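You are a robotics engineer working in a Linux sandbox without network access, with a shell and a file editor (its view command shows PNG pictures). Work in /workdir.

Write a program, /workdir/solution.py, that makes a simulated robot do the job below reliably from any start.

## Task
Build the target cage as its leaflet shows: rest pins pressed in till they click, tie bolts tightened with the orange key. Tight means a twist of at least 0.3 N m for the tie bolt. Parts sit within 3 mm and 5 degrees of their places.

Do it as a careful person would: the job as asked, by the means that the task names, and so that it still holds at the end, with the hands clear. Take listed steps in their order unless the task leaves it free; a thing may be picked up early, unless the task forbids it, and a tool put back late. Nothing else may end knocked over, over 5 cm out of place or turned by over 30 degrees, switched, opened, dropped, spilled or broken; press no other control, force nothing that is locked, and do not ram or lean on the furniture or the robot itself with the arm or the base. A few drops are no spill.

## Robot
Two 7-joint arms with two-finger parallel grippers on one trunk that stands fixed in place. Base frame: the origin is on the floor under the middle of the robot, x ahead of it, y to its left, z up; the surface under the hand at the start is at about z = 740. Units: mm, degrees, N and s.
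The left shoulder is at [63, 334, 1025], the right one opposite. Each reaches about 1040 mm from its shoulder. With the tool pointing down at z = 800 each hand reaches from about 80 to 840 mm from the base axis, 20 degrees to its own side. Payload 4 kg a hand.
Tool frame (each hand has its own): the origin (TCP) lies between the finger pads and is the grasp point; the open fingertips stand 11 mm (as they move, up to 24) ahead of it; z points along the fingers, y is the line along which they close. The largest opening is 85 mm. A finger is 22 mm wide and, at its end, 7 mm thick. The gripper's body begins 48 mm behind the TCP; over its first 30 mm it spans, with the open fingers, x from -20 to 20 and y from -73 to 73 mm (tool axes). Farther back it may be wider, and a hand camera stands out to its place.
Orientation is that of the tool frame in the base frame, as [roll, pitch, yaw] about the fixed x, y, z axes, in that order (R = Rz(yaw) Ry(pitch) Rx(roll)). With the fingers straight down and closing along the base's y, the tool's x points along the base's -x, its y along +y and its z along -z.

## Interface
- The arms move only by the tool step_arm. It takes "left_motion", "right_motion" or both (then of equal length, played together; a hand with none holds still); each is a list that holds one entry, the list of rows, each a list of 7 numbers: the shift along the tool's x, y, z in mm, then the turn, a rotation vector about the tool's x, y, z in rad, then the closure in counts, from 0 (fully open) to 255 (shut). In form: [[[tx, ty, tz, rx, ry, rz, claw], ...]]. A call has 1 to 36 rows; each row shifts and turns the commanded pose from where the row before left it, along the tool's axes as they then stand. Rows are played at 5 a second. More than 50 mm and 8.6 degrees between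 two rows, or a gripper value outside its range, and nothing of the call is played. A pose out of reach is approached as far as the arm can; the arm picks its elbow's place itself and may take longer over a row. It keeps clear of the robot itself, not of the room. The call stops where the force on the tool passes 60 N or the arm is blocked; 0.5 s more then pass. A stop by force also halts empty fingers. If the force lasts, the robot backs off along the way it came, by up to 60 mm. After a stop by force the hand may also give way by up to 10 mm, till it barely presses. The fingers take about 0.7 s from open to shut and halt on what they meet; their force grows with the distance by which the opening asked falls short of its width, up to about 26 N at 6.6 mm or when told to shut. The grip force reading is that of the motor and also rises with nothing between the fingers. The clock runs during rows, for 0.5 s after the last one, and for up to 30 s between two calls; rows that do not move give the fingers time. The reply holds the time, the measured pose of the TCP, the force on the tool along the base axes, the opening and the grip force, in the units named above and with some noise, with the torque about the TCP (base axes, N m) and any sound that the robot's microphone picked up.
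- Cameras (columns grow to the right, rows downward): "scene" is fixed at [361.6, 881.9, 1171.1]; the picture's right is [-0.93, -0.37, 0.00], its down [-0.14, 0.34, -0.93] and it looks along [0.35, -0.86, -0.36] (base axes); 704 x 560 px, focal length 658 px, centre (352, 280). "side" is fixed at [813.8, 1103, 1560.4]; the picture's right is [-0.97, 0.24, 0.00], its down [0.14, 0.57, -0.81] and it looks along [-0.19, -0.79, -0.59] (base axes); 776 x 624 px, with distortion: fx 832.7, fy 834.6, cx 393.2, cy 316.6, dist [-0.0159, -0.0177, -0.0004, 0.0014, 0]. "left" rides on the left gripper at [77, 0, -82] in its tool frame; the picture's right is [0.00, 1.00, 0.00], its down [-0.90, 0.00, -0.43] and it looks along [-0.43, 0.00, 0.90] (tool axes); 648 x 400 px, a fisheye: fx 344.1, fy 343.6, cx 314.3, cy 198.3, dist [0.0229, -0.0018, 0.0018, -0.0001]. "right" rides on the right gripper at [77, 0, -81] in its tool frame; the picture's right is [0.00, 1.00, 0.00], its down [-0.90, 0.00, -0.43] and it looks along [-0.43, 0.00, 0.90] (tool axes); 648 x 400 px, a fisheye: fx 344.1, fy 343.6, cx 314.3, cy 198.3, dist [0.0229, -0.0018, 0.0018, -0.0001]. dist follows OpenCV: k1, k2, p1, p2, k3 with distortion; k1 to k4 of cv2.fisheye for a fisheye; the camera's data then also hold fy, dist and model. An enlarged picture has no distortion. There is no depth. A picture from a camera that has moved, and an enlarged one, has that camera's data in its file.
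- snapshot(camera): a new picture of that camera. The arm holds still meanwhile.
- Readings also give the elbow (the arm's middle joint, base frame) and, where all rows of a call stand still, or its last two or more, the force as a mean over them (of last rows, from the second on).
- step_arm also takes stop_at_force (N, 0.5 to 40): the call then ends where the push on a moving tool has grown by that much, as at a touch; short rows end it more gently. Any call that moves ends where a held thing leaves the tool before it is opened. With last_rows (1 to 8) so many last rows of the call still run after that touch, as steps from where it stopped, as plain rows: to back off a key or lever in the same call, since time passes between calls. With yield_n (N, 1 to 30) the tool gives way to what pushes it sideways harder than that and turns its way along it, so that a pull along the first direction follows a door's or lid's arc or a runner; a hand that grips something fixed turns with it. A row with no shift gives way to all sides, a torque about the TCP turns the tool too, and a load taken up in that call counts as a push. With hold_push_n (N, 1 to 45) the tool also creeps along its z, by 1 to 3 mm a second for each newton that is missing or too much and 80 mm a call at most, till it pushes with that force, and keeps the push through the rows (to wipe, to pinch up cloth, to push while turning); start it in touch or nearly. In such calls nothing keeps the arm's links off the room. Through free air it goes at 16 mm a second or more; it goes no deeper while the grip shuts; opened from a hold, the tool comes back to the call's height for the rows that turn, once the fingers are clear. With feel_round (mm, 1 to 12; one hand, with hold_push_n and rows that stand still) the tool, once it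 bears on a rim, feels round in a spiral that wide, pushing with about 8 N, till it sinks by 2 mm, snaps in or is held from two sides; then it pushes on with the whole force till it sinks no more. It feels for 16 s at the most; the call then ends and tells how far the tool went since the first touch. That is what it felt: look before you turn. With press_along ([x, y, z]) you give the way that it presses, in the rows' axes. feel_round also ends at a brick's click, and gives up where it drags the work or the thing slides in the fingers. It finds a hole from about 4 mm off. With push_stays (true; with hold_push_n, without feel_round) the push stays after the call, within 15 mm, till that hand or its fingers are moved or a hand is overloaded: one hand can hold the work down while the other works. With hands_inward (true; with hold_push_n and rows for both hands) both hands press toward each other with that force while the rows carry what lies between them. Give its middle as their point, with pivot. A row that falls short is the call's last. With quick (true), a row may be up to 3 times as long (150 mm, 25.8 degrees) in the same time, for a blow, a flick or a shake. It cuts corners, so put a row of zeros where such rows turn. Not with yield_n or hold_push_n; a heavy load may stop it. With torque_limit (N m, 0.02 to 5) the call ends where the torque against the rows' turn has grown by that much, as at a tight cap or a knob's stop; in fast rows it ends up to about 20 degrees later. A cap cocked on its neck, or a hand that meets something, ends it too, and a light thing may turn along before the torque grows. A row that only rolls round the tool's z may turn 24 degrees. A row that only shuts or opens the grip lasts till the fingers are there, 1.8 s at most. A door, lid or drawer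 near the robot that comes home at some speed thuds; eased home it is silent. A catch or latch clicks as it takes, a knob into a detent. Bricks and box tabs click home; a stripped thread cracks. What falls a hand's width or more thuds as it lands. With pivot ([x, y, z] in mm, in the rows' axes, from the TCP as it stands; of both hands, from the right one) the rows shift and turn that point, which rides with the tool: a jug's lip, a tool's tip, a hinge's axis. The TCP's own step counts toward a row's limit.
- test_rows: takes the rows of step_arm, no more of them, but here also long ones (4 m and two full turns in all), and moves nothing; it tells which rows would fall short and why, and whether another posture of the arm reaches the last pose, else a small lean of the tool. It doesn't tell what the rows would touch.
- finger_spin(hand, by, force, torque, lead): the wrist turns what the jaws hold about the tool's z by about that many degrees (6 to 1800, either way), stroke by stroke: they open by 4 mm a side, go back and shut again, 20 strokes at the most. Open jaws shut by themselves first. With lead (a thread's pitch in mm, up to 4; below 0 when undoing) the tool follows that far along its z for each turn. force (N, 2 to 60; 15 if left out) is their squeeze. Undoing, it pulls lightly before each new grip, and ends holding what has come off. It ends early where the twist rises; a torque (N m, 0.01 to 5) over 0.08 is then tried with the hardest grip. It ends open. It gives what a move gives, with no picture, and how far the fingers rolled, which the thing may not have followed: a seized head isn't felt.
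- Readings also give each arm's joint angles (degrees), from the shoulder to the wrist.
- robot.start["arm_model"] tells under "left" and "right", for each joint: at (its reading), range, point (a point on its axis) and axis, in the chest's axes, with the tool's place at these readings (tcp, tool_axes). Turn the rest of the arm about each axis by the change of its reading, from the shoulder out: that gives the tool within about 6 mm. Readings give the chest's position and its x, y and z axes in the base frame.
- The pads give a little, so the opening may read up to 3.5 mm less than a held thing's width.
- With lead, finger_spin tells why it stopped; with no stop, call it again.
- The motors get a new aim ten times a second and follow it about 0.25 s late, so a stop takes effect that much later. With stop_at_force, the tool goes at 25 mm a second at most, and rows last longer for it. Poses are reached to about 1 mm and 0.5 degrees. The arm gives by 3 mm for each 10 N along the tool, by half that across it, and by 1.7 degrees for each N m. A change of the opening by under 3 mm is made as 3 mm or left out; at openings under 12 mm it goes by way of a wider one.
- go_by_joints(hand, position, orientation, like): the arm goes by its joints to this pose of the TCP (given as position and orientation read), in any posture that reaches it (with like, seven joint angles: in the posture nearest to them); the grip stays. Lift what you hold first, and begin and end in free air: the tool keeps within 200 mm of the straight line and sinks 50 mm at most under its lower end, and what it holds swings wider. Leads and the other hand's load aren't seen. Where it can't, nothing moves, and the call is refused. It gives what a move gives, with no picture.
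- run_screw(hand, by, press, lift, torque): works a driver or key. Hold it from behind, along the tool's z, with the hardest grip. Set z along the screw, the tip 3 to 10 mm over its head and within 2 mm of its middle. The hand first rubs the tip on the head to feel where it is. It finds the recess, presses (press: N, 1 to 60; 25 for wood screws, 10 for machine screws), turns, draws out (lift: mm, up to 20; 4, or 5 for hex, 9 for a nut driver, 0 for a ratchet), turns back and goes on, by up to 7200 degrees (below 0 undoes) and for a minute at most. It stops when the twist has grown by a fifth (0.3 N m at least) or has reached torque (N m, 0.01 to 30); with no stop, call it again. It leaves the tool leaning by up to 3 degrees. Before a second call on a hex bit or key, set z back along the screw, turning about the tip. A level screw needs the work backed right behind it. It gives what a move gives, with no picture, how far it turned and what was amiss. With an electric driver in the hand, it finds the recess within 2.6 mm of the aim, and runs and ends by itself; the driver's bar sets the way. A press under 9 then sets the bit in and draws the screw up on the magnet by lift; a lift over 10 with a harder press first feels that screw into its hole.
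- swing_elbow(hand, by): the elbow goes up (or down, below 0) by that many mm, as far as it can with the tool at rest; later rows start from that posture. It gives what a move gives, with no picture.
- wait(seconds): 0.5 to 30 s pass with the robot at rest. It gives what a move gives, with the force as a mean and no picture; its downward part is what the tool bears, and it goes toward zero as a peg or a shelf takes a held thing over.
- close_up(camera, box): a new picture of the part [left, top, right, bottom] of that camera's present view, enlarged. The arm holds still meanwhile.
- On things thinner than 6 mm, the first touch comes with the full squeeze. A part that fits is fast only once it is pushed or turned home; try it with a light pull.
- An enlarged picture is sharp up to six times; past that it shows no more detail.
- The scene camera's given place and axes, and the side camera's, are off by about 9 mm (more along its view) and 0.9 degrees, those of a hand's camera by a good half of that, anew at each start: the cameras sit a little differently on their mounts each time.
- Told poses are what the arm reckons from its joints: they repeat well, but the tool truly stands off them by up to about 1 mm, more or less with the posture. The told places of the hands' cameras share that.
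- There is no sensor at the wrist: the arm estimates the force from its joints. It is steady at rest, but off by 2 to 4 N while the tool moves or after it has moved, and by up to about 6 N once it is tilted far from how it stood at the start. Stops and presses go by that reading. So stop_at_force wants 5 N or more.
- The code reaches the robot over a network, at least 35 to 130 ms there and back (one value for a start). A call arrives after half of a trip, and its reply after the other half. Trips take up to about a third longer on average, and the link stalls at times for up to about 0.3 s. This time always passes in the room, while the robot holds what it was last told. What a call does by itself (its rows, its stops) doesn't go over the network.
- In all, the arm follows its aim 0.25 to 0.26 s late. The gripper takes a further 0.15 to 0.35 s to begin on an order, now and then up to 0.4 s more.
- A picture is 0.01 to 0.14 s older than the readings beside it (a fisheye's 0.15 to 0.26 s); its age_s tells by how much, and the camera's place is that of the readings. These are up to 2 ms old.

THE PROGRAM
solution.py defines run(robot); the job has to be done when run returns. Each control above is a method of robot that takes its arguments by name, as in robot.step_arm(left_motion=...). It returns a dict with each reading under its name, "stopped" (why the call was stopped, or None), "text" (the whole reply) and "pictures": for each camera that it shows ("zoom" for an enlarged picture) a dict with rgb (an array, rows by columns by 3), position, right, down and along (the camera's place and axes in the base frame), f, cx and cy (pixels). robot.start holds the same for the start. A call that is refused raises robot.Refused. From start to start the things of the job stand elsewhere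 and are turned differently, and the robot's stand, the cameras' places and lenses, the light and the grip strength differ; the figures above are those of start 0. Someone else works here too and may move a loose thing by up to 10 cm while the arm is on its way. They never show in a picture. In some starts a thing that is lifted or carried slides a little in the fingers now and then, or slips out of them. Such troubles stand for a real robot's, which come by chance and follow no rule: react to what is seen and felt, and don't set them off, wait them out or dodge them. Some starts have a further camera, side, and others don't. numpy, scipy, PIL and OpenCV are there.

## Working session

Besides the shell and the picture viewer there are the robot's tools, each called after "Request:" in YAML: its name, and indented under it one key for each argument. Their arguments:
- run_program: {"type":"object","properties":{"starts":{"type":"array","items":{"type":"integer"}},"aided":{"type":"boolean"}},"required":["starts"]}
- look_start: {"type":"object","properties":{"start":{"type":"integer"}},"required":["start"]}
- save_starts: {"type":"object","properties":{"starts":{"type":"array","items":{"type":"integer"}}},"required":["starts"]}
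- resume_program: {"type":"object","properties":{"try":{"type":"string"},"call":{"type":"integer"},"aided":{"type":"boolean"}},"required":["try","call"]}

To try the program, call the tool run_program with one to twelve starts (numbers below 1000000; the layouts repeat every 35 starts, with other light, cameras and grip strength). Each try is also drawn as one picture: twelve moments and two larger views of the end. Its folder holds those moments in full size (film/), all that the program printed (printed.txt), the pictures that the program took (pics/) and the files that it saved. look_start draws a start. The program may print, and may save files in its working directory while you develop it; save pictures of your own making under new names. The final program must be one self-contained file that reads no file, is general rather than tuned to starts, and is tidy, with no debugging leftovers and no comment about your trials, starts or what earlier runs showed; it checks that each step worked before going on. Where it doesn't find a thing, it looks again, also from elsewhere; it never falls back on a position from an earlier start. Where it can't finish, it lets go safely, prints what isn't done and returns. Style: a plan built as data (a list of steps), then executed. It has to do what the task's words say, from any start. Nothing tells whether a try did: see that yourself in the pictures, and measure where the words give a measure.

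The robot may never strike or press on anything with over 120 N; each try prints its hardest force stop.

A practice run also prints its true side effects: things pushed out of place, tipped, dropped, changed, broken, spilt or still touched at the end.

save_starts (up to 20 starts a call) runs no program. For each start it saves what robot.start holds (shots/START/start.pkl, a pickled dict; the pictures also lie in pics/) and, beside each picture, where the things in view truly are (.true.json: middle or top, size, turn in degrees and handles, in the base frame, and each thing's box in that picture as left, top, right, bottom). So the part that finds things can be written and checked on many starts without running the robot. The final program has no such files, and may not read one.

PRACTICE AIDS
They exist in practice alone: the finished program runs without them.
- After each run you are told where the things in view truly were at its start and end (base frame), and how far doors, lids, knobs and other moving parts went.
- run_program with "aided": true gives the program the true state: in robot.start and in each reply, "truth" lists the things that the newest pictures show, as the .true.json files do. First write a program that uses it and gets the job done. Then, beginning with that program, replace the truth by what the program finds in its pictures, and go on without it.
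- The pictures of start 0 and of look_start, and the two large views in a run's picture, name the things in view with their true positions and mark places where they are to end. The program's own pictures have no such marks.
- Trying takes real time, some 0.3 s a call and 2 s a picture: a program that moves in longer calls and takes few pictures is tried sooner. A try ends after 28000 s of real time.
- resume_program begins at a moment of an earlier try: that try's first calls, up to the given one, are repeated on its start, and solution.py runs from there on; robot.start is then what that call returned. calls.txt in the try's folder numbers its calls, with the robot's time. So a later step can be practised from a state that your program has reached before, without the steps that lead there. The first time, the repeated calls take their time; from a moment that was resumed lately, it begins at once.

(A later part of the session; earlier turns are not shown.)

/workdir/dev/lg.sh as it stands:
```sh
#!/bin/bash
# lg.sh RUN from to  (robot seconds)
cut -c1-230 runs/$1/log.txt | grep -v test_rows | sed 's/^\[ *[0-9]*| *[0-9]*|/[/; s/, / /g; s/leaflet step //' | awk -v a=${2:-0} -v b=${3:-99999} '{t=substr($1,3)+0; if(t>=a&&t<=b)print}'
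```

```bash
cd /workdir; cat src/k_building.py src/l_tightening.py src/m_plan.py src/z_debug.py
```

```text
# ---------------------------------------------------------------- building the cage

AWKWARD, HOPELESS = 1.8, 20.0       # costs of moves


class Builder(Handler):
    """Chooses the moves that bring each part to its seat."""

    def __init__(self, robot):
        super().__init__(robot)
        self.efforts = {}

    def seats(self):
        """(kind, seat) in the leaflet's order; within each of its steps, the seats farthest from the robot come first."""
        return [(kind, seat) for kind, seats in CAGE
                for seat in sorted(seats, key=lambda seat: -np.linalg.norm((self.home @ seat)[:2, 3]))]

    def places(self, k):
        return places_at(self.bench.the(PLATE), *self.seats[k])

    def arm_costs(self):
        return [(arm, 0.0 if arm is self.active else 0.5) for arm in self.usable]

    def options(self, thing, places, count):
        return list(itertools.islice(moves(self.bench, self.arm_costs(), thing, places), count))

    def least_cost(self, bench, thing, places, without=()):
        move = next(moves(bench, [(arm, 0.0) for arm in self.usable], thing, places, without), None)
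        return move.cost if move else HOPELESS

    def outlook(self, k):
        """The bench as it will be when seat k is due, but for the parts that lie about."""
        plate, rack = self.bench.the(PLATE), self.bench.the(RACK)
        later = {KEY, *(kind for kind, _ in self.seats[k:])} - {self.seats[k][0]}
        staying = [thing for thing in self.bench.things if not thing.kind.grips or (thing.holder is rack and thing.kind in later)]
        return Bench(staying + [Thing(kind, seat, plate) for kind, seat in self.seats[:k]], self.bench.table)

    def effort(self, thing, k):
        """What it will cost to bring the thing straight to seat k."""
        key = k, thing.kind, (thing.local * (10, 10, 10, 0.3)).astype(int).tobytes()
        if key not in self.efforts:
            self.efforts[key] = self.least_cost(self.outlook(k), thing, self.places(k))
        return self.efforts[key]

    def allot(self, things, numbers):
        """(effort, thing, seat number) for the best way to share out these seats among the things."""
        efforts = np.array([[self.effort(thing, k) for k in numbers] for thing in things]).reshape(len(things), len(numbers))
        return [(efforts[i, j], things[i], numbers[j]) for i, j in zip(*linear_sum_assignment(efforts))]

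    def via(self, thing, stops, onward, limit):
        """(move, the stops) for the best move to one of the stops, if it and the onward cost from there keep the limit."""
        rests, totals = {}, []
        for move in self.options(thing, stops, 600):
            key = move.place[1].round(1).tobytes()
            if move.cost > min([limit] + [total + 0.5 for total, _ in totals]) or (key not in rests and len(rests) > 60):
                break
            if key not in rests:
                rests[key] = onward(Thing(thing.kind, *move.place[::-1]))
            totals.append((move.cost + rests[key], move))
        ranked = [move for total, move in sorted(totals, key=lambda pair: pair[0]) if total < limit]
        move = next(filter(self.can_do, ranked[:30]), None)
        return move and (move, [move.place, *(other.place for other in ranked)])

    def stage(self, thing, onward, limit=HOPELESS):
        """(move, its places) to a stop from which the onward cost is low, or to one from which the thing can be stood up."""
        if thing.stops > 3:
            return None
        holes = free_holes(self.bench, thing.kind)
        found = self.via(thing, holes, onward, limit) or self.via(thing, free_spots(self.bench, thing), onward, limit)
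        if not found and holes and limit > HOPELESS / 2 and off_plumb(thing.pose) > 20:
            found = self.via(thing, free_spots(self.bench, thing),
                             lambda there: self.least_cost(self.bench, there, holes, [thing]), limit)
        return found

    def move_toward(self, thing, places):
        """(move, its places): straight there, else to a stop where the thing can be taken afresh; None if there is none."""
        move = next(filter(self.can_do, self.options(thing, places, 30)), None)
        return (move, places) if move else self.stage(thing, lambda there: self.least_cost(self.bench, there, places, [thing]))

    def clear_round(self, points, spare=()):
        """(move, its places) that takes away the loose part that is nearest to any of the points."""
        def gap(thing):
            return np.linalg.norm((carry(thing.pose, thing.kind.shape.skin(7.0))[:, None] - points)[..., :2], axis=-1).min()

        lasts = {kind: k for k, (kind, _) in enumerate(self.seats)}
        near = [thing for thing in self.bench.loose() if thing not in spare and thing.kind in lasts and gap(thing) < 90]
        for thing in sorted(near, key=gap):
            def onward(there):
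                return self.effort(there, lasts[there.kind]) + 3 * (gap(there) < 90)

            if found := self.stage(thing, onward):
                return found
        return None

    def next_move(self, k):
        """(move, its places): first for any part that the growing cage would put out of reach, then for seat k."""
        loose, kind = self.bench.loose(), self.seats[k][0]
        due = {other: [j for j in range(k, len(self.seats)) if self.seats[j][0] is other] for other, _ in self.seats[k:]}
        for other, numbers in due.items():
            for effort, thing, j in self.allot([thing for thing in loose if thing.kind is other], numbers):
                if effort > AWKWARD and (found := self.stage(thing, functools.partial(self.effort, k=j), effort - 0.8)):
                    return found
        parts, ranked = [thing for thing in loose if thing.kind is kind], []
        for thing in parts:
            rest = sum(entry[0] for entry in self.allot([other for other in parts if other is not thing], due[kind][1:]))
            ranked += [(move.cost + rest, move) for move in self.options(thing, self.places(k), 20)]
        move = next(filter(self.can_do, [move for _, move in sorted(ranked, key=lambda pair: pair[0])[:50]]), None)
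        if move:
            return move, self.places(k)
        for thing in parts:
            if found := self.move_toward(thing, self.places(k)):
                return found
        found = self.clear_round(np.array([thing.pose[:3, 3] for thing in parts] + [pose_of(self.places(k)[0])[:3, 3]]))
        if not found:
            raise Trouble(f"there is no way to bring a {kind.name} to its seat")
        return found

    def is_seated(self, k):
        thing = self.bench.occupant(self.bench.the(PLATE), self.seats[k][1])
        return thing is not None and thing.seated

    def install(self, k):
        """One more move toward having a part home in seat k."""
        (kind, seat), plate, places = self.seats[k], self.bench.the(PLATE), self.places(k)
        thing = self.bench.occupant(plate, seat)
        if thing is None:
            return self.carry_out(*self.next_move(k))
        local = min((local for _, local in places), key=lambda T: np.linalg.norm(twist_between(T, thing.local)[3:]))
        move = next(filter(self.can_do, self.options(thing, [(plate, local)], 30)), None)
        if move is None:
            raise Trouble(f"the {kind.name} in the cage is out of reach")
        arm, arm.heard = move.arm, ""
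        if kind is not PIN:
            self.go(arm, hover_over(kind, thing.pose, move.take), move.opening)
        elif self.grasp(move):
            before = arm.tool
            self.push(arm, before, (12, 22))
            thing.seated = distance(before, arm.tool) < 2 and arm.holds()
            self.let_go(arm)
        return self.inspect(arm, thing, local)


# ---------------------------------------------------------------- tightening

KEY_TIP = np.array([0.0, 0.0, -KEY_LENGTH])
KEY_STRAIN = 0.72       # the most at which an arm can still turn the key plumb
THREAD_PITCH = 1.25


def key_strains(arm, tops):
    """How hard it is for the arm to hold the key plumb on bolt heads at these points."""
    ahead = level(azimuth(tops - arm.shoulder))
    tools = np.zeros((*tops.shape[:-1], 4, 4))
    tools[..., :3, 0], tools[..., :3, 2], tools[..., :3, 3] = ahead, -UP, tops + UP * (KEY_LENGTH + 14)
    return arm.strain(tools)


def sweep(start, goal):
    """The poses through which the plate slides."""
    twist = twist_between(start, goal)
    count = int(max(distance(start, goal) / 5, np.degrees(abs(twist[5])))) + 2
    return np.array([twisted(start, s * twist) for s in np.linspace(0, 1, count)])


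def slides(bench, goals, home):
    """The sweeps to those of the goals that the cage can slide to without meeting anything or leaving the table."""
    plate = bench.the(PLATE)
    relief, border = bench.relief(bench.family(plate)), ConvexHull(np.vstack(bench.ground)[:, :2]).equations
    for goal in goals:
        if (border[:, :2] @ goal[:2, 3] + border[:, 2]).max() < -30:
            poses = sweep(plate.pose, goal)
            points = place_points(poses, PLATE.shape.skin(9.0))
            snug = np.array([min(distance(T, home), distance(T, plate.pose)) < 40 for T in poses])
            heights = np.where(snug[:, None], relief.height(points, 0), relief.height(points, 2))
            if heights[1:].max() < bench.table + 1:
                yield poses


class Fitter(Builder):
    """Tightens the bolts; for that the cage may have to be slid nearer, and back again."""

    def key_takes(self, arm):
        """Ways for the arm to draw the key from the rack with the fingers plumb."""
        key = self.bench.the(KEY)
        places = [(key.holder, key.local)]
        return list(itertools.islice(moves(self.bench, [(arm, 0.0)], key, places, tilts=[0.0]), 4))

    def key_is_home(self):
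        return self.bench.the(KEY).holder is self.bench.the(RACK)

    def stow_key(self):
        key, places = self.bench.the(KEY), free_holes(self.bench, KEY)
        if self.active.load is key:
            return self.put(self.active, places)
        found = self.move_toward(key, places) or self.clear_round(key.pose[None, :3, 3], [key])
        if found is None:
            raise Trouble("there is no way to bring the key to the rack")
        return self.carry_out(*found)

    def hold_for_slide(self, poses):
        """A move that takes the cage by a bar and follows the plate through these poses; None if there is none."""
        steps, options = poses[np.linspace(0, len(poses) - 1, 9).astype(int)] @ inverse(poses[0]), []
        surroundings = self.relief(self.bench.family(self.bench.the(PLATE)))
        for bar in self.bench.all(LONG_BAR) + self.bench.all(SHORT_BAR):
            relief = self.relief([bar])
            for hold, take, _ in ways_to_take(bar.kind, bar.pose):
                room = room_cost(relief, take, hold.grip.width, TAKE_PLAY) + 3 * hold.grip.cost + 2 * (bar.kind is SHORT_BAR)
                if np.isfinite(room) and surroundings.gap(place_points(steps @ take, hand_points(40)), 1).min() > 0:
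                    options += [Move(cost + room + posture_costs(arm, steps @ take, 50).max(), arm, bar, hold, take, None,
                                     steps[-1] @ take, hold.grip.width + TAKE_PLAY) for arm, cost in self.arm_costs()]
        for move in sorted((move for move in options if np.isfinite(move.cost)), key=lambda move: move.cost)[:12]:
            hover, onward = hover_over(move.thing.kind, move.thing.pose, move.take), [*(steps @ move.take), raised(move.put, 50)]
            if not self.is_bad(move) and self.can_reach(move.arm, hover, move.opening, onward):
                return move
        return None

    def slide_cage(self, goals):
        """Slides the cage over the table to the first of the goals that it can."""
        plate = self.bench.the(PLATE)
        for poses in itertools.islice(slides(self.bench, goals, self.home), 0, 40, 4):
            if move := self.hold_for_slide(poses):
                break
        else:
            raise Trouble("there is no way to slide the cage")
        arm, bar, start = move.arm, move.thing, plate.pose
        if DEBUG: DEBUG("slide", arm.name, bar.kind.name, move.hold.grip.point, move.hold.tilt, move.cost, twist_between(start, poses[-1]) * (1, 1, 1, 57.3, 57.3, 57.3))
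        if self.grasp(move):
            before, arm.load = arm.tool, None
            if arm.play(list(poses @ inverse(start) @ arm.aim), stop_at_force=PUSH_LIMIT):
                arm.play([arm.aim] * 2)
            if DEBUG: DEBUG("slid", arm.force, arm.reading["stopped"], twist_between(arm.aim, arm.tool) * (1, 1, 1, 57.3, 57.3, 57.3))
            moved = arm.tool @ inverse(before) @ start
            plate.pose, arm.load = upright((*moved[:2, 3], start[2, 3]), yaw_of(moved)), bar
            self.focus = plate.pose[:3, 3]
            arm.play([arm.tool])
            self.let_go(arm)
            check_fixture(self.bench, plate, [arm.look()])
            self.study(arm, around(bar.kind, bar.pose), plate, None)

    def bring_near(self, bolt, arms):
        """Slides the cage to where one of the arms reaches this bolt, and as many of the other slack ones as may be."""
        plate = self.bench.the(PLATE)
        ways = list(itertools.product(np.arange(0.0, 360, 8), np.arange(15.0, 300, 15), range(-45, 46, 15)))
        goals = np.array([shifted(plate.pose, level(angle) * length) @ turn("z", spin) for angle, length, spin in ways])
        tops = place_points(goals, np.array([other.local[:3, 3] for other in [bolt, *self.bench.all(BOLT)] if not other.tight]))
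        strains = np.array([key_strains(arm, tops) for arm in arms]).reshape(len(arms), *tops.shape[:2])
        costs = np.sum(5 * (strains > KEY_STRAIN - 0.1), 2) + 3 * np.minimum(strains, 1).max(2) ** 2
        costs = np.where(strains[..., 0] < KEY_STRAIN - 0.06, costs, np.inf).min(0, initial=np.inf)
        costs += [length / 80 + abs(spin) / 30 for _, length, spin in ways]
        self.slide_cage(goals[np.argsort(costs)[:np.isfinite(costs).sum()]])

    def cage_is_home(self):
        return not differ(self.bench.the(PLATE).pose, self.home, 20, 8)

    def slide_cage_home(self):
        plate = self.bench.the(PLATE)
        goals = [shifted(self.home, level(angle) * length) for length in (0, 4, 8, 12) for angle in np.arange(0.0, 360, 45)]
        goals += [shifted(T, level(angle) * length) for T in sweep(self.home, plate.pose)[:-8:4]
                  for length in (0, 15, 30) for angle in np.arange(0.0, 360, 45)]
        self.slide_cage(goals)

    def is_tight(self, seat):
        bolt = self.bench.occupant(self.bench.the(PLATE), seat)
        return bolt is not None and bolt.tight

    def tighten(self, seat):
        """One more move toward having the bolt in this seat tight."""
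        bolt, key = self.bench.occupant(self.bench.the(PLATE), seat), self.bench.the(KEY)
        top = bolt.pose[None, :3, 3]
        if self.active.load is key and key_strains(self.active, top)[0] < KEY_STRAIN:
            return self.turn_key(self.active, bolt)
        if not self.key_is_home():
            return self.stow_key()
        takes = {arm: ways for arm in self.usable if (ways := self.key_takes(arm))}
        slack = np.array([other.pose[:3, 3] for other in self.bench.all(BOLT) if not other.tight])
        for arm in sorted(takes, key=lambda arm: np.minimum(key_strains(arm, slack), 2).sum()):
            if key_strains(arm, top)[0] < KEY_STRAIN - 0.02 and (move := next(filter(self.can_do, takes[arm]), None)):
                return self.take(move)
        return self.bring_near(bolt, list(takes))

    def set_key(self, arm, bolt):
        """Brings the key's tip just over the bolt's head. False if the key sits askew in the fingers."""
        def over(top, height):
            tool = tool_pose((0, 0, 0), azimuth(top - arm.shoulder))
            return shifted(tool, top + UP * height - carry(tool @ arm.held, KEY_TIP))

        self.focus = bolt.pose[:3, 3]
        sight = over(self.focus, 14)
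        if distance(sight, arm.aim) < 25:
            arm.rise(max(0.0, sight[2, 3] - arm.aim[2, 3]))
            arm.glide(between(arm.aim, sight, 45, 8, arm.heading(arm.aim, present=True), arm.heading(sight)))
        else:
            self.go(arm, sight)
        points = np.vstack([around(KEY, arm.tool @ arm.held), self.focus + 20 * level(np.arange(0.0, 360, 45))])
        views, seen = self.study(arm, points, bolt.holder, bolt)
        fit = fit_shape(BOLT.shape, seen @ bolt.local, views[:1], spread(1.5, 0.7, 0.5, 5), 3.0, self.bench.screens([bolt]))
        if DEBUG: DEBUG("bolt", fit.merit, fit.count, fit.pose[:3, 3] - (seen @ bolt.local)[:3, 3], "tip", carry(arm.held, KEY_TIP), off_plumb(arm.held))
        if np.linalg.norm(carry(arm.held, KEY_TIP)[:2]) > 4 or off_plumb(arm.held) > 4:
            return False
        arm.glide(between(arm.aim, over((fit.pose if fit.merit > 0.5 else seen @ bolt.local)[:3, 3], 5)))
        return True

    def turn_key(self, arm, bolt):
        if not self.set_key(arm, bolt):
            return self.stow_key()
        reply = arm.take_reading(self.robot.run_screw(hand=arm.name, by=1500, press=10, lift=5, torque=0.45), 1.0)
        if DEBUG: DEBUG("screw", reply["text"].replace("\n", " | "))
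        if not arm.holds():
            raise Trouble("the key has left the fingers")
        sunk = reply.get("turned", 0) / 360 * THREAD_PITCH
        bolt.local = raised(bolt.local, -min(sunk, bolt.local[2, 3] - BOLT_SEATS[0][2, 3] + BOLT_TRAVEL))
        if reply["stopped"] and "no recess" not in reply["stopped"]:
            if DEBUG: DEBUG("ck")
            bolt.tight = True
        arm.rise(12, 4)


# ---------------------------------------------------------------- the plan

@dataclass
class Step:
    title: str
    is_done: callable
    advance: callable       # one move toward being done
    moves_left: int = 16
    troubles_left: int = 5


def make_plan(fitter):
    """The leaflet's steps in their order."""
    bind, numbers = functools.partial, {id(seat): number for number, (_, seats) in enumerate(CAGE, 2) for seat in seats}
    plan = [Step(f"leaflet step {numbers[id(seat)]}: the {kind.name} at {seat[0, 3]:.0f}, {seat[1, 3]:.0f} on the plate",
                 bind(fitter.is_seated, k), bind(fitter.install, k)) for k, (kind, seat) in enumerate(fitter.seats)]
    plan += [Step(f"tighten the tie bolt at {seat[0, 3]:.0f}, {seat[1, 3]:.0f}", bind(fitter.is_tight, seat), bind(fitter.tighten, seat))
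             for kind, seat in fitter.seats if kind is BOLT]
    return plan + [Step("put the key back", fitter.key_is_home, fitter.stow_key),
                   Step("slide the cage back", fitter.cage_is_home, fitter.slide_cage_home)]


def execute(fitter, plan):
    """Always works on the first step that is not done, so that what comes undone is done again."""
    while step := next((step for step in plan if not step.is_done()), None):
        if not step.moves_left or not step.troubles_left:
            raise Trouble(f"{step.title} fails again and again")
        step.moves_left -= 1
        if DEBUG: DEBUG("step", step.title, fitter)
        try:
            step.advance()
        except Trouble as trouble:
            print(f"{step.title}: {trouble}")
            if DEBUG: DEBUG("trouble", trouble)
            step.troubles_left -= 1
            fitter.free_hand(fitter.active)
            fitter.look_again(fitter.focus)


def run(robot):
    fitter, plan = Fitter(robot), None
    try:
        fitter.survey()
        plan = make_plan(fitter)
        execute(fitter, plan)
    except Trouble as trouble:
        print(f"Giving up: {trouble}")
    fitter.withdraw()

DEBUG = None
```

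```bash
cd /workdir; ls runs | tail -30; cat dev/hook.py dev/e9.py; cat dev/rep.py
```

```text
016_start24
017_start1
018_start0
018_start1
018_start24
018_start3
019_start1
019_start24
019_start3
019_start42
020_start12
020_start15
020_start17
020_start18
020_start2
020_start20
020_start25
020_start28
020_start33
020_start5
020_start6
020_start9
021_start0
021_start1
021_start12
021_start24
021_start3
021_start33
021_start7
021_start9

import pickle as _pk, time as _tm, io as _io
_T0=_tm.time()
def _f(a,n=1): return np.round(np.asarray(a,float),n).tolist()
_LOG=open('log.txt','w') if 'OFFLINE' not in globals() else None
_ST=dict(calls=0,t=0,views=[])
def say(*a,loud=False):
    s=f'[{_tm.time()-_T0:4.0f}|{_tm.process_time():4.0f}|t{_ST["t"]:.0f}|c{_ST["calls"]}|v{len(_ST["views"])-1}] '+' '.join(str(x) for x in a)
    if _LOG: _LOG.write(s+'\n'); _LOG.flush()
    if loud or not _LOG: print(s,flush=True)
_B=[]
def _dbg(k,*a):
    if k=='seat':
        arm,c,T,d=a; say('seat',arm.name,_f(c[:3,3]),_f(np.degrees(twist_between(np.eye(4),c)[3:]),2),'plate',_f(T[:3,3]),_f(yaw_of(T)),_f(lean(T),2),'off',_f(arm.offset),_f(d))
    elif k=='sight': a[0].merit<.9 and say('sight %.2f'%a[0].merit,a[0].count,_f(a[0].pose[:3,3]))
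    elif k=='step': _ST['b']=None; _B[:]=[a[1]]; dump(a[1],f'ck{_ST["calls"]}.pkl'); say('STEP',a[0])
    elif k=='ck': dump(_B[0],f'ck{_ST["calls"]}.pkl'); say('CK')
    elif k=='check' and a[2]>.7: pass
    elif k=='trouble':
        say('TROUBLE',a[0]); _B.append(1)
        _ST['troubles']=_ST.get('troubles',0)+1
        if _ST['troubles']>MAXT: raise Trouble('dev stop')
    elif isinstance(k,str):
        if len(a)>2 and isinstance(a[-2],Shape):
            sh,T=a[-2:]; a=a[:-2]; n=len(_ST['views'])-1
            if k!='holder': _ST.setdefault('fits',[]).append((n-(k=='inspect' and _ST.get('two',0)==n),k,a[0],T))
            else: _ST['two']=n; _ST.setdefault('fits',[]).append((n,k,(a[0],[(x.name,l) for x,l in _B[0].bench.contents(_B[0].bench.the(_KINDS[a[0]]))]),T))
            c=carry(T,(sh.hull.max(0)+sh.hull.min(0))/2 if k!='holder' else (0,0,-7)); tr=[t for t in _ST.get('truth',[]) if np.linalg.norm(t['centre']-c)<25]
            if tr:
                t=min(tr,key=lambda t:np.linalg.norm(t['centre']-c)); a=(*a,'| err',_f(c-t['centre']),t['yaw'],t['tilt'])
        say(k,*[_f(x,2) if isinstance(x,(np.ndarray,float,np.floating)) else x for x in a])
DEBUG=_dbg
_look=Arm.look
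def look(self,points=None):
    v=_look(self,points); _ST['views'].append((self.name,v.pose,v.screens[0][1],self.opening,_ST['calls'])); return v
Arm.look=look
_review=review
def review(bench,views,outward,thorough):
    _review(bench,views,outward,thorough); say('review',len(views),thorough,{k.name:bench.missing(k) for k in (RACK,LEAFLET,STAND,*PARTS) if bench.missing(k)})
_KINDS={k.name:k for k in (PLATE,RACK,STAND,LEAFLET,UNSEEN,*PARTS)}
class _Spy:
    def __init__(s,r): s._r=r; s.start=r.start; s.Refused=r.Refused
    def __getattr__(s,n):
        f=getattr(s._r,n)
        def g(*a,**k):
            _ST['calls']+=1; r=f(*a,**k); _ST['t']=r.get('t',_ST['t'])
            if r.get('truth'): _ST['truth']=r['truth']['things'] if isinstance(r['truth'],dict) else r['truth']
            if r.get('heard') or (r.get('stopped') and 'stop_at_force' not in k): say('  !',n,r.get('heard'),r.get('stopped'))
            if n=='test_rows' and 'every row is in reach' not in r['text']: say('  test_rows:',r['text'][:130].replace('\n',' | '))
            return r
        return g
class _P(_pk.Pickler):
    def persistent_id(s,o):
        if isinstance(o,Kind): return ('kind',o.name)
        if isinstance(o,_Spy): return ('robot',)
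        if isinstance(o,View): return ('view',{k:v for k,v in o.__dict__.items() if k in('pose','focal','centre','lens','size')})
        if isinstance(o,Thing) : return ('thing',id(o),o.__dict__) if id(o) not in s.seen and not s.seen.add(id(o)) else ('thing',id(o),None)
        if isinstance(o,(Arm,Bench)): return ('obj',type(o).__name__,id(o),o.__dict__ if id(o) not in s.seen and not s.seen.add(id(o)) else None)
def dump(b,name):
    for a in b.arms: a.reading={k:v for k,v in a.reading.items() if k!='pictures'}
    with open(name,'wb') as f: p=_P(f); p.seen=set(); p.dump(({k:v for k,v in b.__dict__.items() if k not in('efforts','seats')},_ST))
def restore(name,robot,cls):
    objs={}
    class U(_pk.Unpickler):
        def persistent_load(s,i):
            if i[0]=='kind': return _KINDS[i[1]]
            if i[0]=='robot': return robot
            if i[0]=='view': v=View.__new__(View); v.__dict__.update(i[1]); v.screens=[]; return v
            c,k,d=(Thing,i[1],i[2]) if i[0]=='thing' else (globals()[i[1]],i[2],i[3])
            o=objs.setdefault(k,c.__new__(c))
            if d is not None: o.__dict__.update(d)
            return o
    d,st=U(open(name,'rb')).load(); b=cls.__new__(cls); b.__dict__.update(d); b.efforts={}; b.__dict__.pop('seats',0); _ST.update(st); return b
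def run(robot):
    robot=_Spy(robot)
    b=restore(RESUME,robot,Fitter) if RESUME else Fitter(robot)
    if RESUME: _ST['troubles']=0
    try:
        if not RESUME: b.survey()
        execute(b,make_plan(b))
        b.withdraw()
    except Trouble as t: say('GIVE UP',t,loud=True)
    finally: dump(b,'bench.pkl'); say('end',loud=True)
RESUME=None
MAXT=4
from tools import *
import lay
OFFLINE=1
load(globals(),'zz'); exec(open('/workdir/dev/hook.py').read())
import json,types,time
from PIL import Image
def pic(f):
    d=json.load(open(f[:-4]+'.json')); d['rgb']=np.array(Image.open(f).convert('RGB')); return d
class Run:
    def __init__(s,d,name='bench.pkl'):
        s.d=sorted(glob.glob(f'/workdir/runs/{d}'+('' if 'start' in d else '*')))[0]; s.n=int(s.d.split('start')[1])
        s.L=restore(s.d+'/'+name,None,Fitter); s.b=s.L.bench; s.arms={a.name:a for a in s.L.arms}
        st=[f for f in (s.d+'/bench.pkl',) if os.path.exists(f)]
        if st and name!='bench.pkl': restore(st[0],None,Lookout)
        s.views=list(_ST['views'])
        fs=[f for f in sorted(glob.glob(s.d+'/pics/*.png'),key=lambda f:int(os.path.basename(f).split('_')[0])) if not os.path.basename(f).startswith('000')]
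        s.files=[None]*(len(s.views)-len(fs))+fs
    def view(s,k):
        name,cam,tool,op,c=s.views[k]; p=pic(s.files[k]); v=View(p,cam,[(hand_shape(round(op)),tool)]); v.rgb=p['rgb']; v.tool=tool; v.arm=s.arms[name]; return v
    def show(s,ks,cols=2,scale=1,out='/workdir/v/a.png',more=(),things=True):
        ims=[]
        for k in ks:
            v=s.view(k); im=np.ascontiguousarray(v.rgb[...,::-1])
            for t in s.b.things*things:
                if t.kind is not UNSEEN: im=overlay(v,[t.body],s.b.screens([t]),im=im)
            if more: im=overlay(v,more,im=im)
            cv2.putText(im,str(k),(5,25),0,.8,(255,0,255),2); ims.append(im)
        mont(ims,out,cols,scale)
    def table(s):
        for t in s.b.things: print('%-10s'%t.kind.name,t.pose[:3,3].round(1),'yaw %.0f lean %.0f'%(yaw_of(t.pose),lean(t.pose)),t.holder.kind.name if t.holder else '')
```

```bash
cd /workdir; dev/lg.sh 021_start1 150 2000 | cut -c1-200 | head -70
```

```text
[t162|c97|v25] seat left [0.5 -0.3 0.2] [-0.05 -0.06 -0.13] plate [714.0 15.0 752.4] -90.6 0.05 off [-0.5 1.4 -2.1] [0.5 0.5 0.3]
[t162|c97|v25] STEP 2: the rest pin at 0 16 on the plate
[t171|c100|v25] unwind left [29.4 49.5 -25.0 31.7 -143.5 -91.0 120.6] [663.5 1.9 1069.55]
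[t186|c105|v26] take short bar left 10.0 0.98 195 [0.18 0.08 0.28 -0.4 -0.06 -0.27] | err [0.3 0.5 -0.5] -85.0 0
[t191|c108|v26] grip 23.9 [0.08 0.41 0.49]
[t196|c112|v27] load short bar 0.97 168 [0.56 -0.01 -0.01 0.02 0.46 -0.08] | err [-0.7 0.4 -0.8] -30.0 0
[t200|c114|v27] lower (0 0) 0.0 -0.06 -0.06 [0.43 -0.05] [-3.8 0.9 3.2] 
[t203|c118|v28] inspect short bar 0.97 194 [-0.43 0.25 -0.05 -0.23 -0.39 -0.28] | err [-0.3 1.0 -0.5] -30.0 0
[t203|c118|v28] STEP 2: the rest pin at 0 16 on the plate
[t209|c122|v29] take rest pin left 20.0 0.61 52 [-0.07 0.46 0.04 -0.44 -0.62 0.34]
[t214|c125|v29] grip 14.7 [-0.54 0.14 1.01]
[t220|c129|v30] load rest pin 0.73 79 [0.62 0.0 0.4 0.03 1.0 0.01]
[t220|c130|v31] holder plate 1.0 190 [0.14 0.07 0.14] -90.61 0.02 | err [-0.7 0.8 -0.4] -90.0 0
[t229|c135|v31] lower (0 0) 10.0 6.32 -3.28 [4.37 -2.43] [-3.2 2.8 19.8] 
[t232|c140|v33] holder plate 1.0 226 [-0.35 0.39 0.09] -90.5 0.02 | err [-0.0 1.2 -0.4] -90.0 0
[t232|c140|v33] inspect rest pin 0.55 42 [-0.33 -0.24 0.03 0.75 0.09 0.0] | err [15.6 1.1 18.1] -90.0 0
[t232|c140|v33] STEP 2: the rest pin at 0 16 on the plate
[t235|c144|v34] take rest pin left 20.0 0.54 42 [-0.53 0.33 0.02 -0.08 -0.29 -0.7] | err [15.2 1.4 18.0] -90.0 0
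[t235|c144|v34] TROUBLE the rest pin is not where it was
[t248|c157|v38] review 4 False {}
[t248|c157|v38] STEP 2: the rest pin at 0 16 on the plate
[t253|c161|v39] take rest pin left 25.0 0.66 35 [-1.53 0.82 0.03 -0.51 -0.13 0.27] | err [15.4 1.5 18.0] -90.0 0
[t258|c164|v39] grip 14.7 [-0.38 0.11 0.25]
[t265|c171|v41] holder plate 1.0 207 [-2.01 1.18 -0.07] -90.25 0.0 | err [-0.1 1.1 -0.6] -90.0 0
[t265|c171|v41] inspect rest pin 0.09 16 [0.17 -0.18 -0.01 -0.6 -0.22 0.21] | err [16.1 0.7 17.9] -90.0 0
[t265|c171|v41] TROUBLE the rest pin is not where it was put
[t278|c184|v45] review 4 False {'rest pin': 1}
[t278|c184|v45] review 4 True {}
[t278|c184|v45] STEP 2: the rest pin at 0 16 on the plate
[t294|c188|v46] take rest pin left 20.0 0.9 41 [-1.02 0.35 0.03 0.16 0.04 0.0]
[t299|c191|v46] grip 14.7 [-0.48 0.3 0.7]
[t302|c194|v47] load rest pin 0.67 40 [0.66 0.05 0.64 0.1 0.08 0.05]
[t302|c195|v48] holder plate 1.0 163 [-0.96 0.1 -0.1] -90.22 0.02 | err [-0.3 0.8 -0.6] -90.0 0
[t310|c199|v48]   ! step_arm snap None
[t310|c199|v48] lower (0 0) 10.0 4.73 -1.07 [2.26 -1.1] [-7.1 0.5 16.4] snap
[t313|c204|v50] holder plate 1.0 215 [-0.07 0.31 0.12] -90.23 0.01 | err [-0.4 1.1 -0.4] -90.0 0
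[t313|c204|v50] inspect rest pin 0.97 47 [0.44 0.03 0.03 -0.15 0.46 -0.09] | err [15.9 1.0 18.1] -90.0 0
[t313|c204|v50] STEP 2: the rest pin at -34 -12 on the plate
[t319|c208|v51] take rest pin left 15.0 0.63 70 [2.51 0.16 0.04 -0.36 0.02 0.01]
[t324|c211|v51] grip 14.7 [0.66 0.31 0.76]
[t330|c215|v52] load rest pin 0.8 81 [0.48 0.4 0.3 0.13 0.61 0.03]
[t330|c216|v53] holder plate 0.99 310 [-0.52 -0.58 0.28] -90.26 0.03 | err [-0.9 0.5 -0.2] -90.0 0
[t338|c220|v53]   ! step_arm snap None
[t338|c220|v53] lower (0 0) 10.0 3.91 -2.29 [2.4 -1.69] [-6.6 3.1 17.1] snap
[t341|c225|v55] holder plate 1.0 290 [0.54 0.03 0.13] -90.27 0.03 | err [-0.4 0.6 -0.4] -90.0 0
[t341|c225|v55] inspect rest pin 0.78 92 [0.16 0.14 0.07 -0.49 -0.05 0.41]
[t341|c225|v55] STEP 2: the rest pin at 34 -12 on the plate
[t347|c229|v56] take rest pin left 25.0 0.91 43 [2.43 0.22 0.03 -0.78 -0.69 -0.03]
[t353|c232|v56] grip 14.7 [0.01 0.6 -0.03]
[t358|c236|v57] load rest pin 0.73 47 [0.48 0.38 0.32 0.1 0.59 0.05]
[t358|c237|v58] holder plate 0.97 356 [0.09 0.09 0.11] -90.23 0.03 | err [-0.3 0.7 -0.4] -90.0 0
[t367|c242|v58] lower (0 0) 10.0 4.52 -3.48 [5.07 -0.9] [-6.8 2.9 20.4] 
[t370|c247|v60] holder plate 0.99 382 [-1.38 0.91 0.11] -91.27 0.03 | err [-0.6 1.6 -0.4] -91.0 0
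[t370|c247|v60] inspect rest pin 0.54 31 [0.94 0.27 -0.04 0.41 0.42 0.22]
[t370|c247|v60] TROUBLE the rest pin is not where it was put
[t384|c260|v64] review 4 False {}
[t384|c260|v64] STEP 2: the rest pin at 34 -12 on the plate
[t389|c264|v65] take rest pin left 25.0 0.54 31 [-0.54 0.6 0.01 -0.08 0.43 -0.0]
[t389|c264|v65] TROUBLE the rest pin is not where it was
[t402|c277|v69] review 4 False {}
[t402|c277|v69] STEP 2: the rest pin at 34 -12 on the plate
[t407|c281|v70] take rest pin left 25.0 0.57 32 [-0.57 0.72 0.03 0.0 0.02 0.01]
[t407|c281|v70] TROUBLE the rest pin is not where it was
[t407|c281|v70] GIVE UP dev stop
[t407|c281|v70] end
```

```bash
cd /workdir/dev; cat t27.py t12.py; python3 t27.py 021_start1 29,30,32,34,39,40,46,47,49 3 0.62
```

```text
from rep import *
import sys
from rep import _ST,_KINDS
r=Run(sys.argv[1]); ks=[int(k) for k in sys.argv[2].split(',')]
fits={(n,k):(name,T) for n,k,name,T in _ST['fits'] if k!='holder'}
ims=[]
for k in ks:
    v=r.view(k)
    name,T=next(f for (n,_),f in fits.items() if n==k)
    im=overlay(v,[(_KINDS[name].shape,T)])
    cv2.putText(im,str(k),(5,25),0,.8,(255,0,255),2); ims.append(im)
    print(k,name,v.size,v.focal,(inverse(v.tool)@T)[:3,3],v.arm.name)
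mont(ims,'/workdir/v/a.png',int(sys.argv[3]),float(sys.argv[4]))
from rep import *
r=Run(sys.argv[1]); ks=[int(k) for k in sys.argv[2].split(',')]
r.show(ks,int(sys.argv[3]) if len(sys.argv)>3 else 2,float(sys.argv[4]) if len(sys.argv)>4 else 1,things=False)
29 rest pin [648 648] [1501.5 1501.5] [-8.96 -0.35 39.34] left
30 rest pin [648 648] [1363.2 1363.2] [4.16 0.   5.51] left
32 rest pin [648 648] [1509.2 1509.2] [-7.16 -0.06 39.46] left
34 rest pin [648 648] [1503. 1503.] [-9.18  0.66 39.36] left
39 rest pin [648 648] [1492.2 1492.2] [-12.09   0.05  38.44] left
40 rest pin [648 648] [1490.7 1490.7] [-11.37  -0.03  39.2 ] left
46 rest pin [648 648] [1503. 1503.] [-8.2   0.8  39.86] left
47 rest pin [648 648] [1451.9 1451.9] [5.2  0.05 5.84] left
49 rest pin [648 648] [1495.3 1495.3] [-8.99 -0.14 39.6 ] left
```

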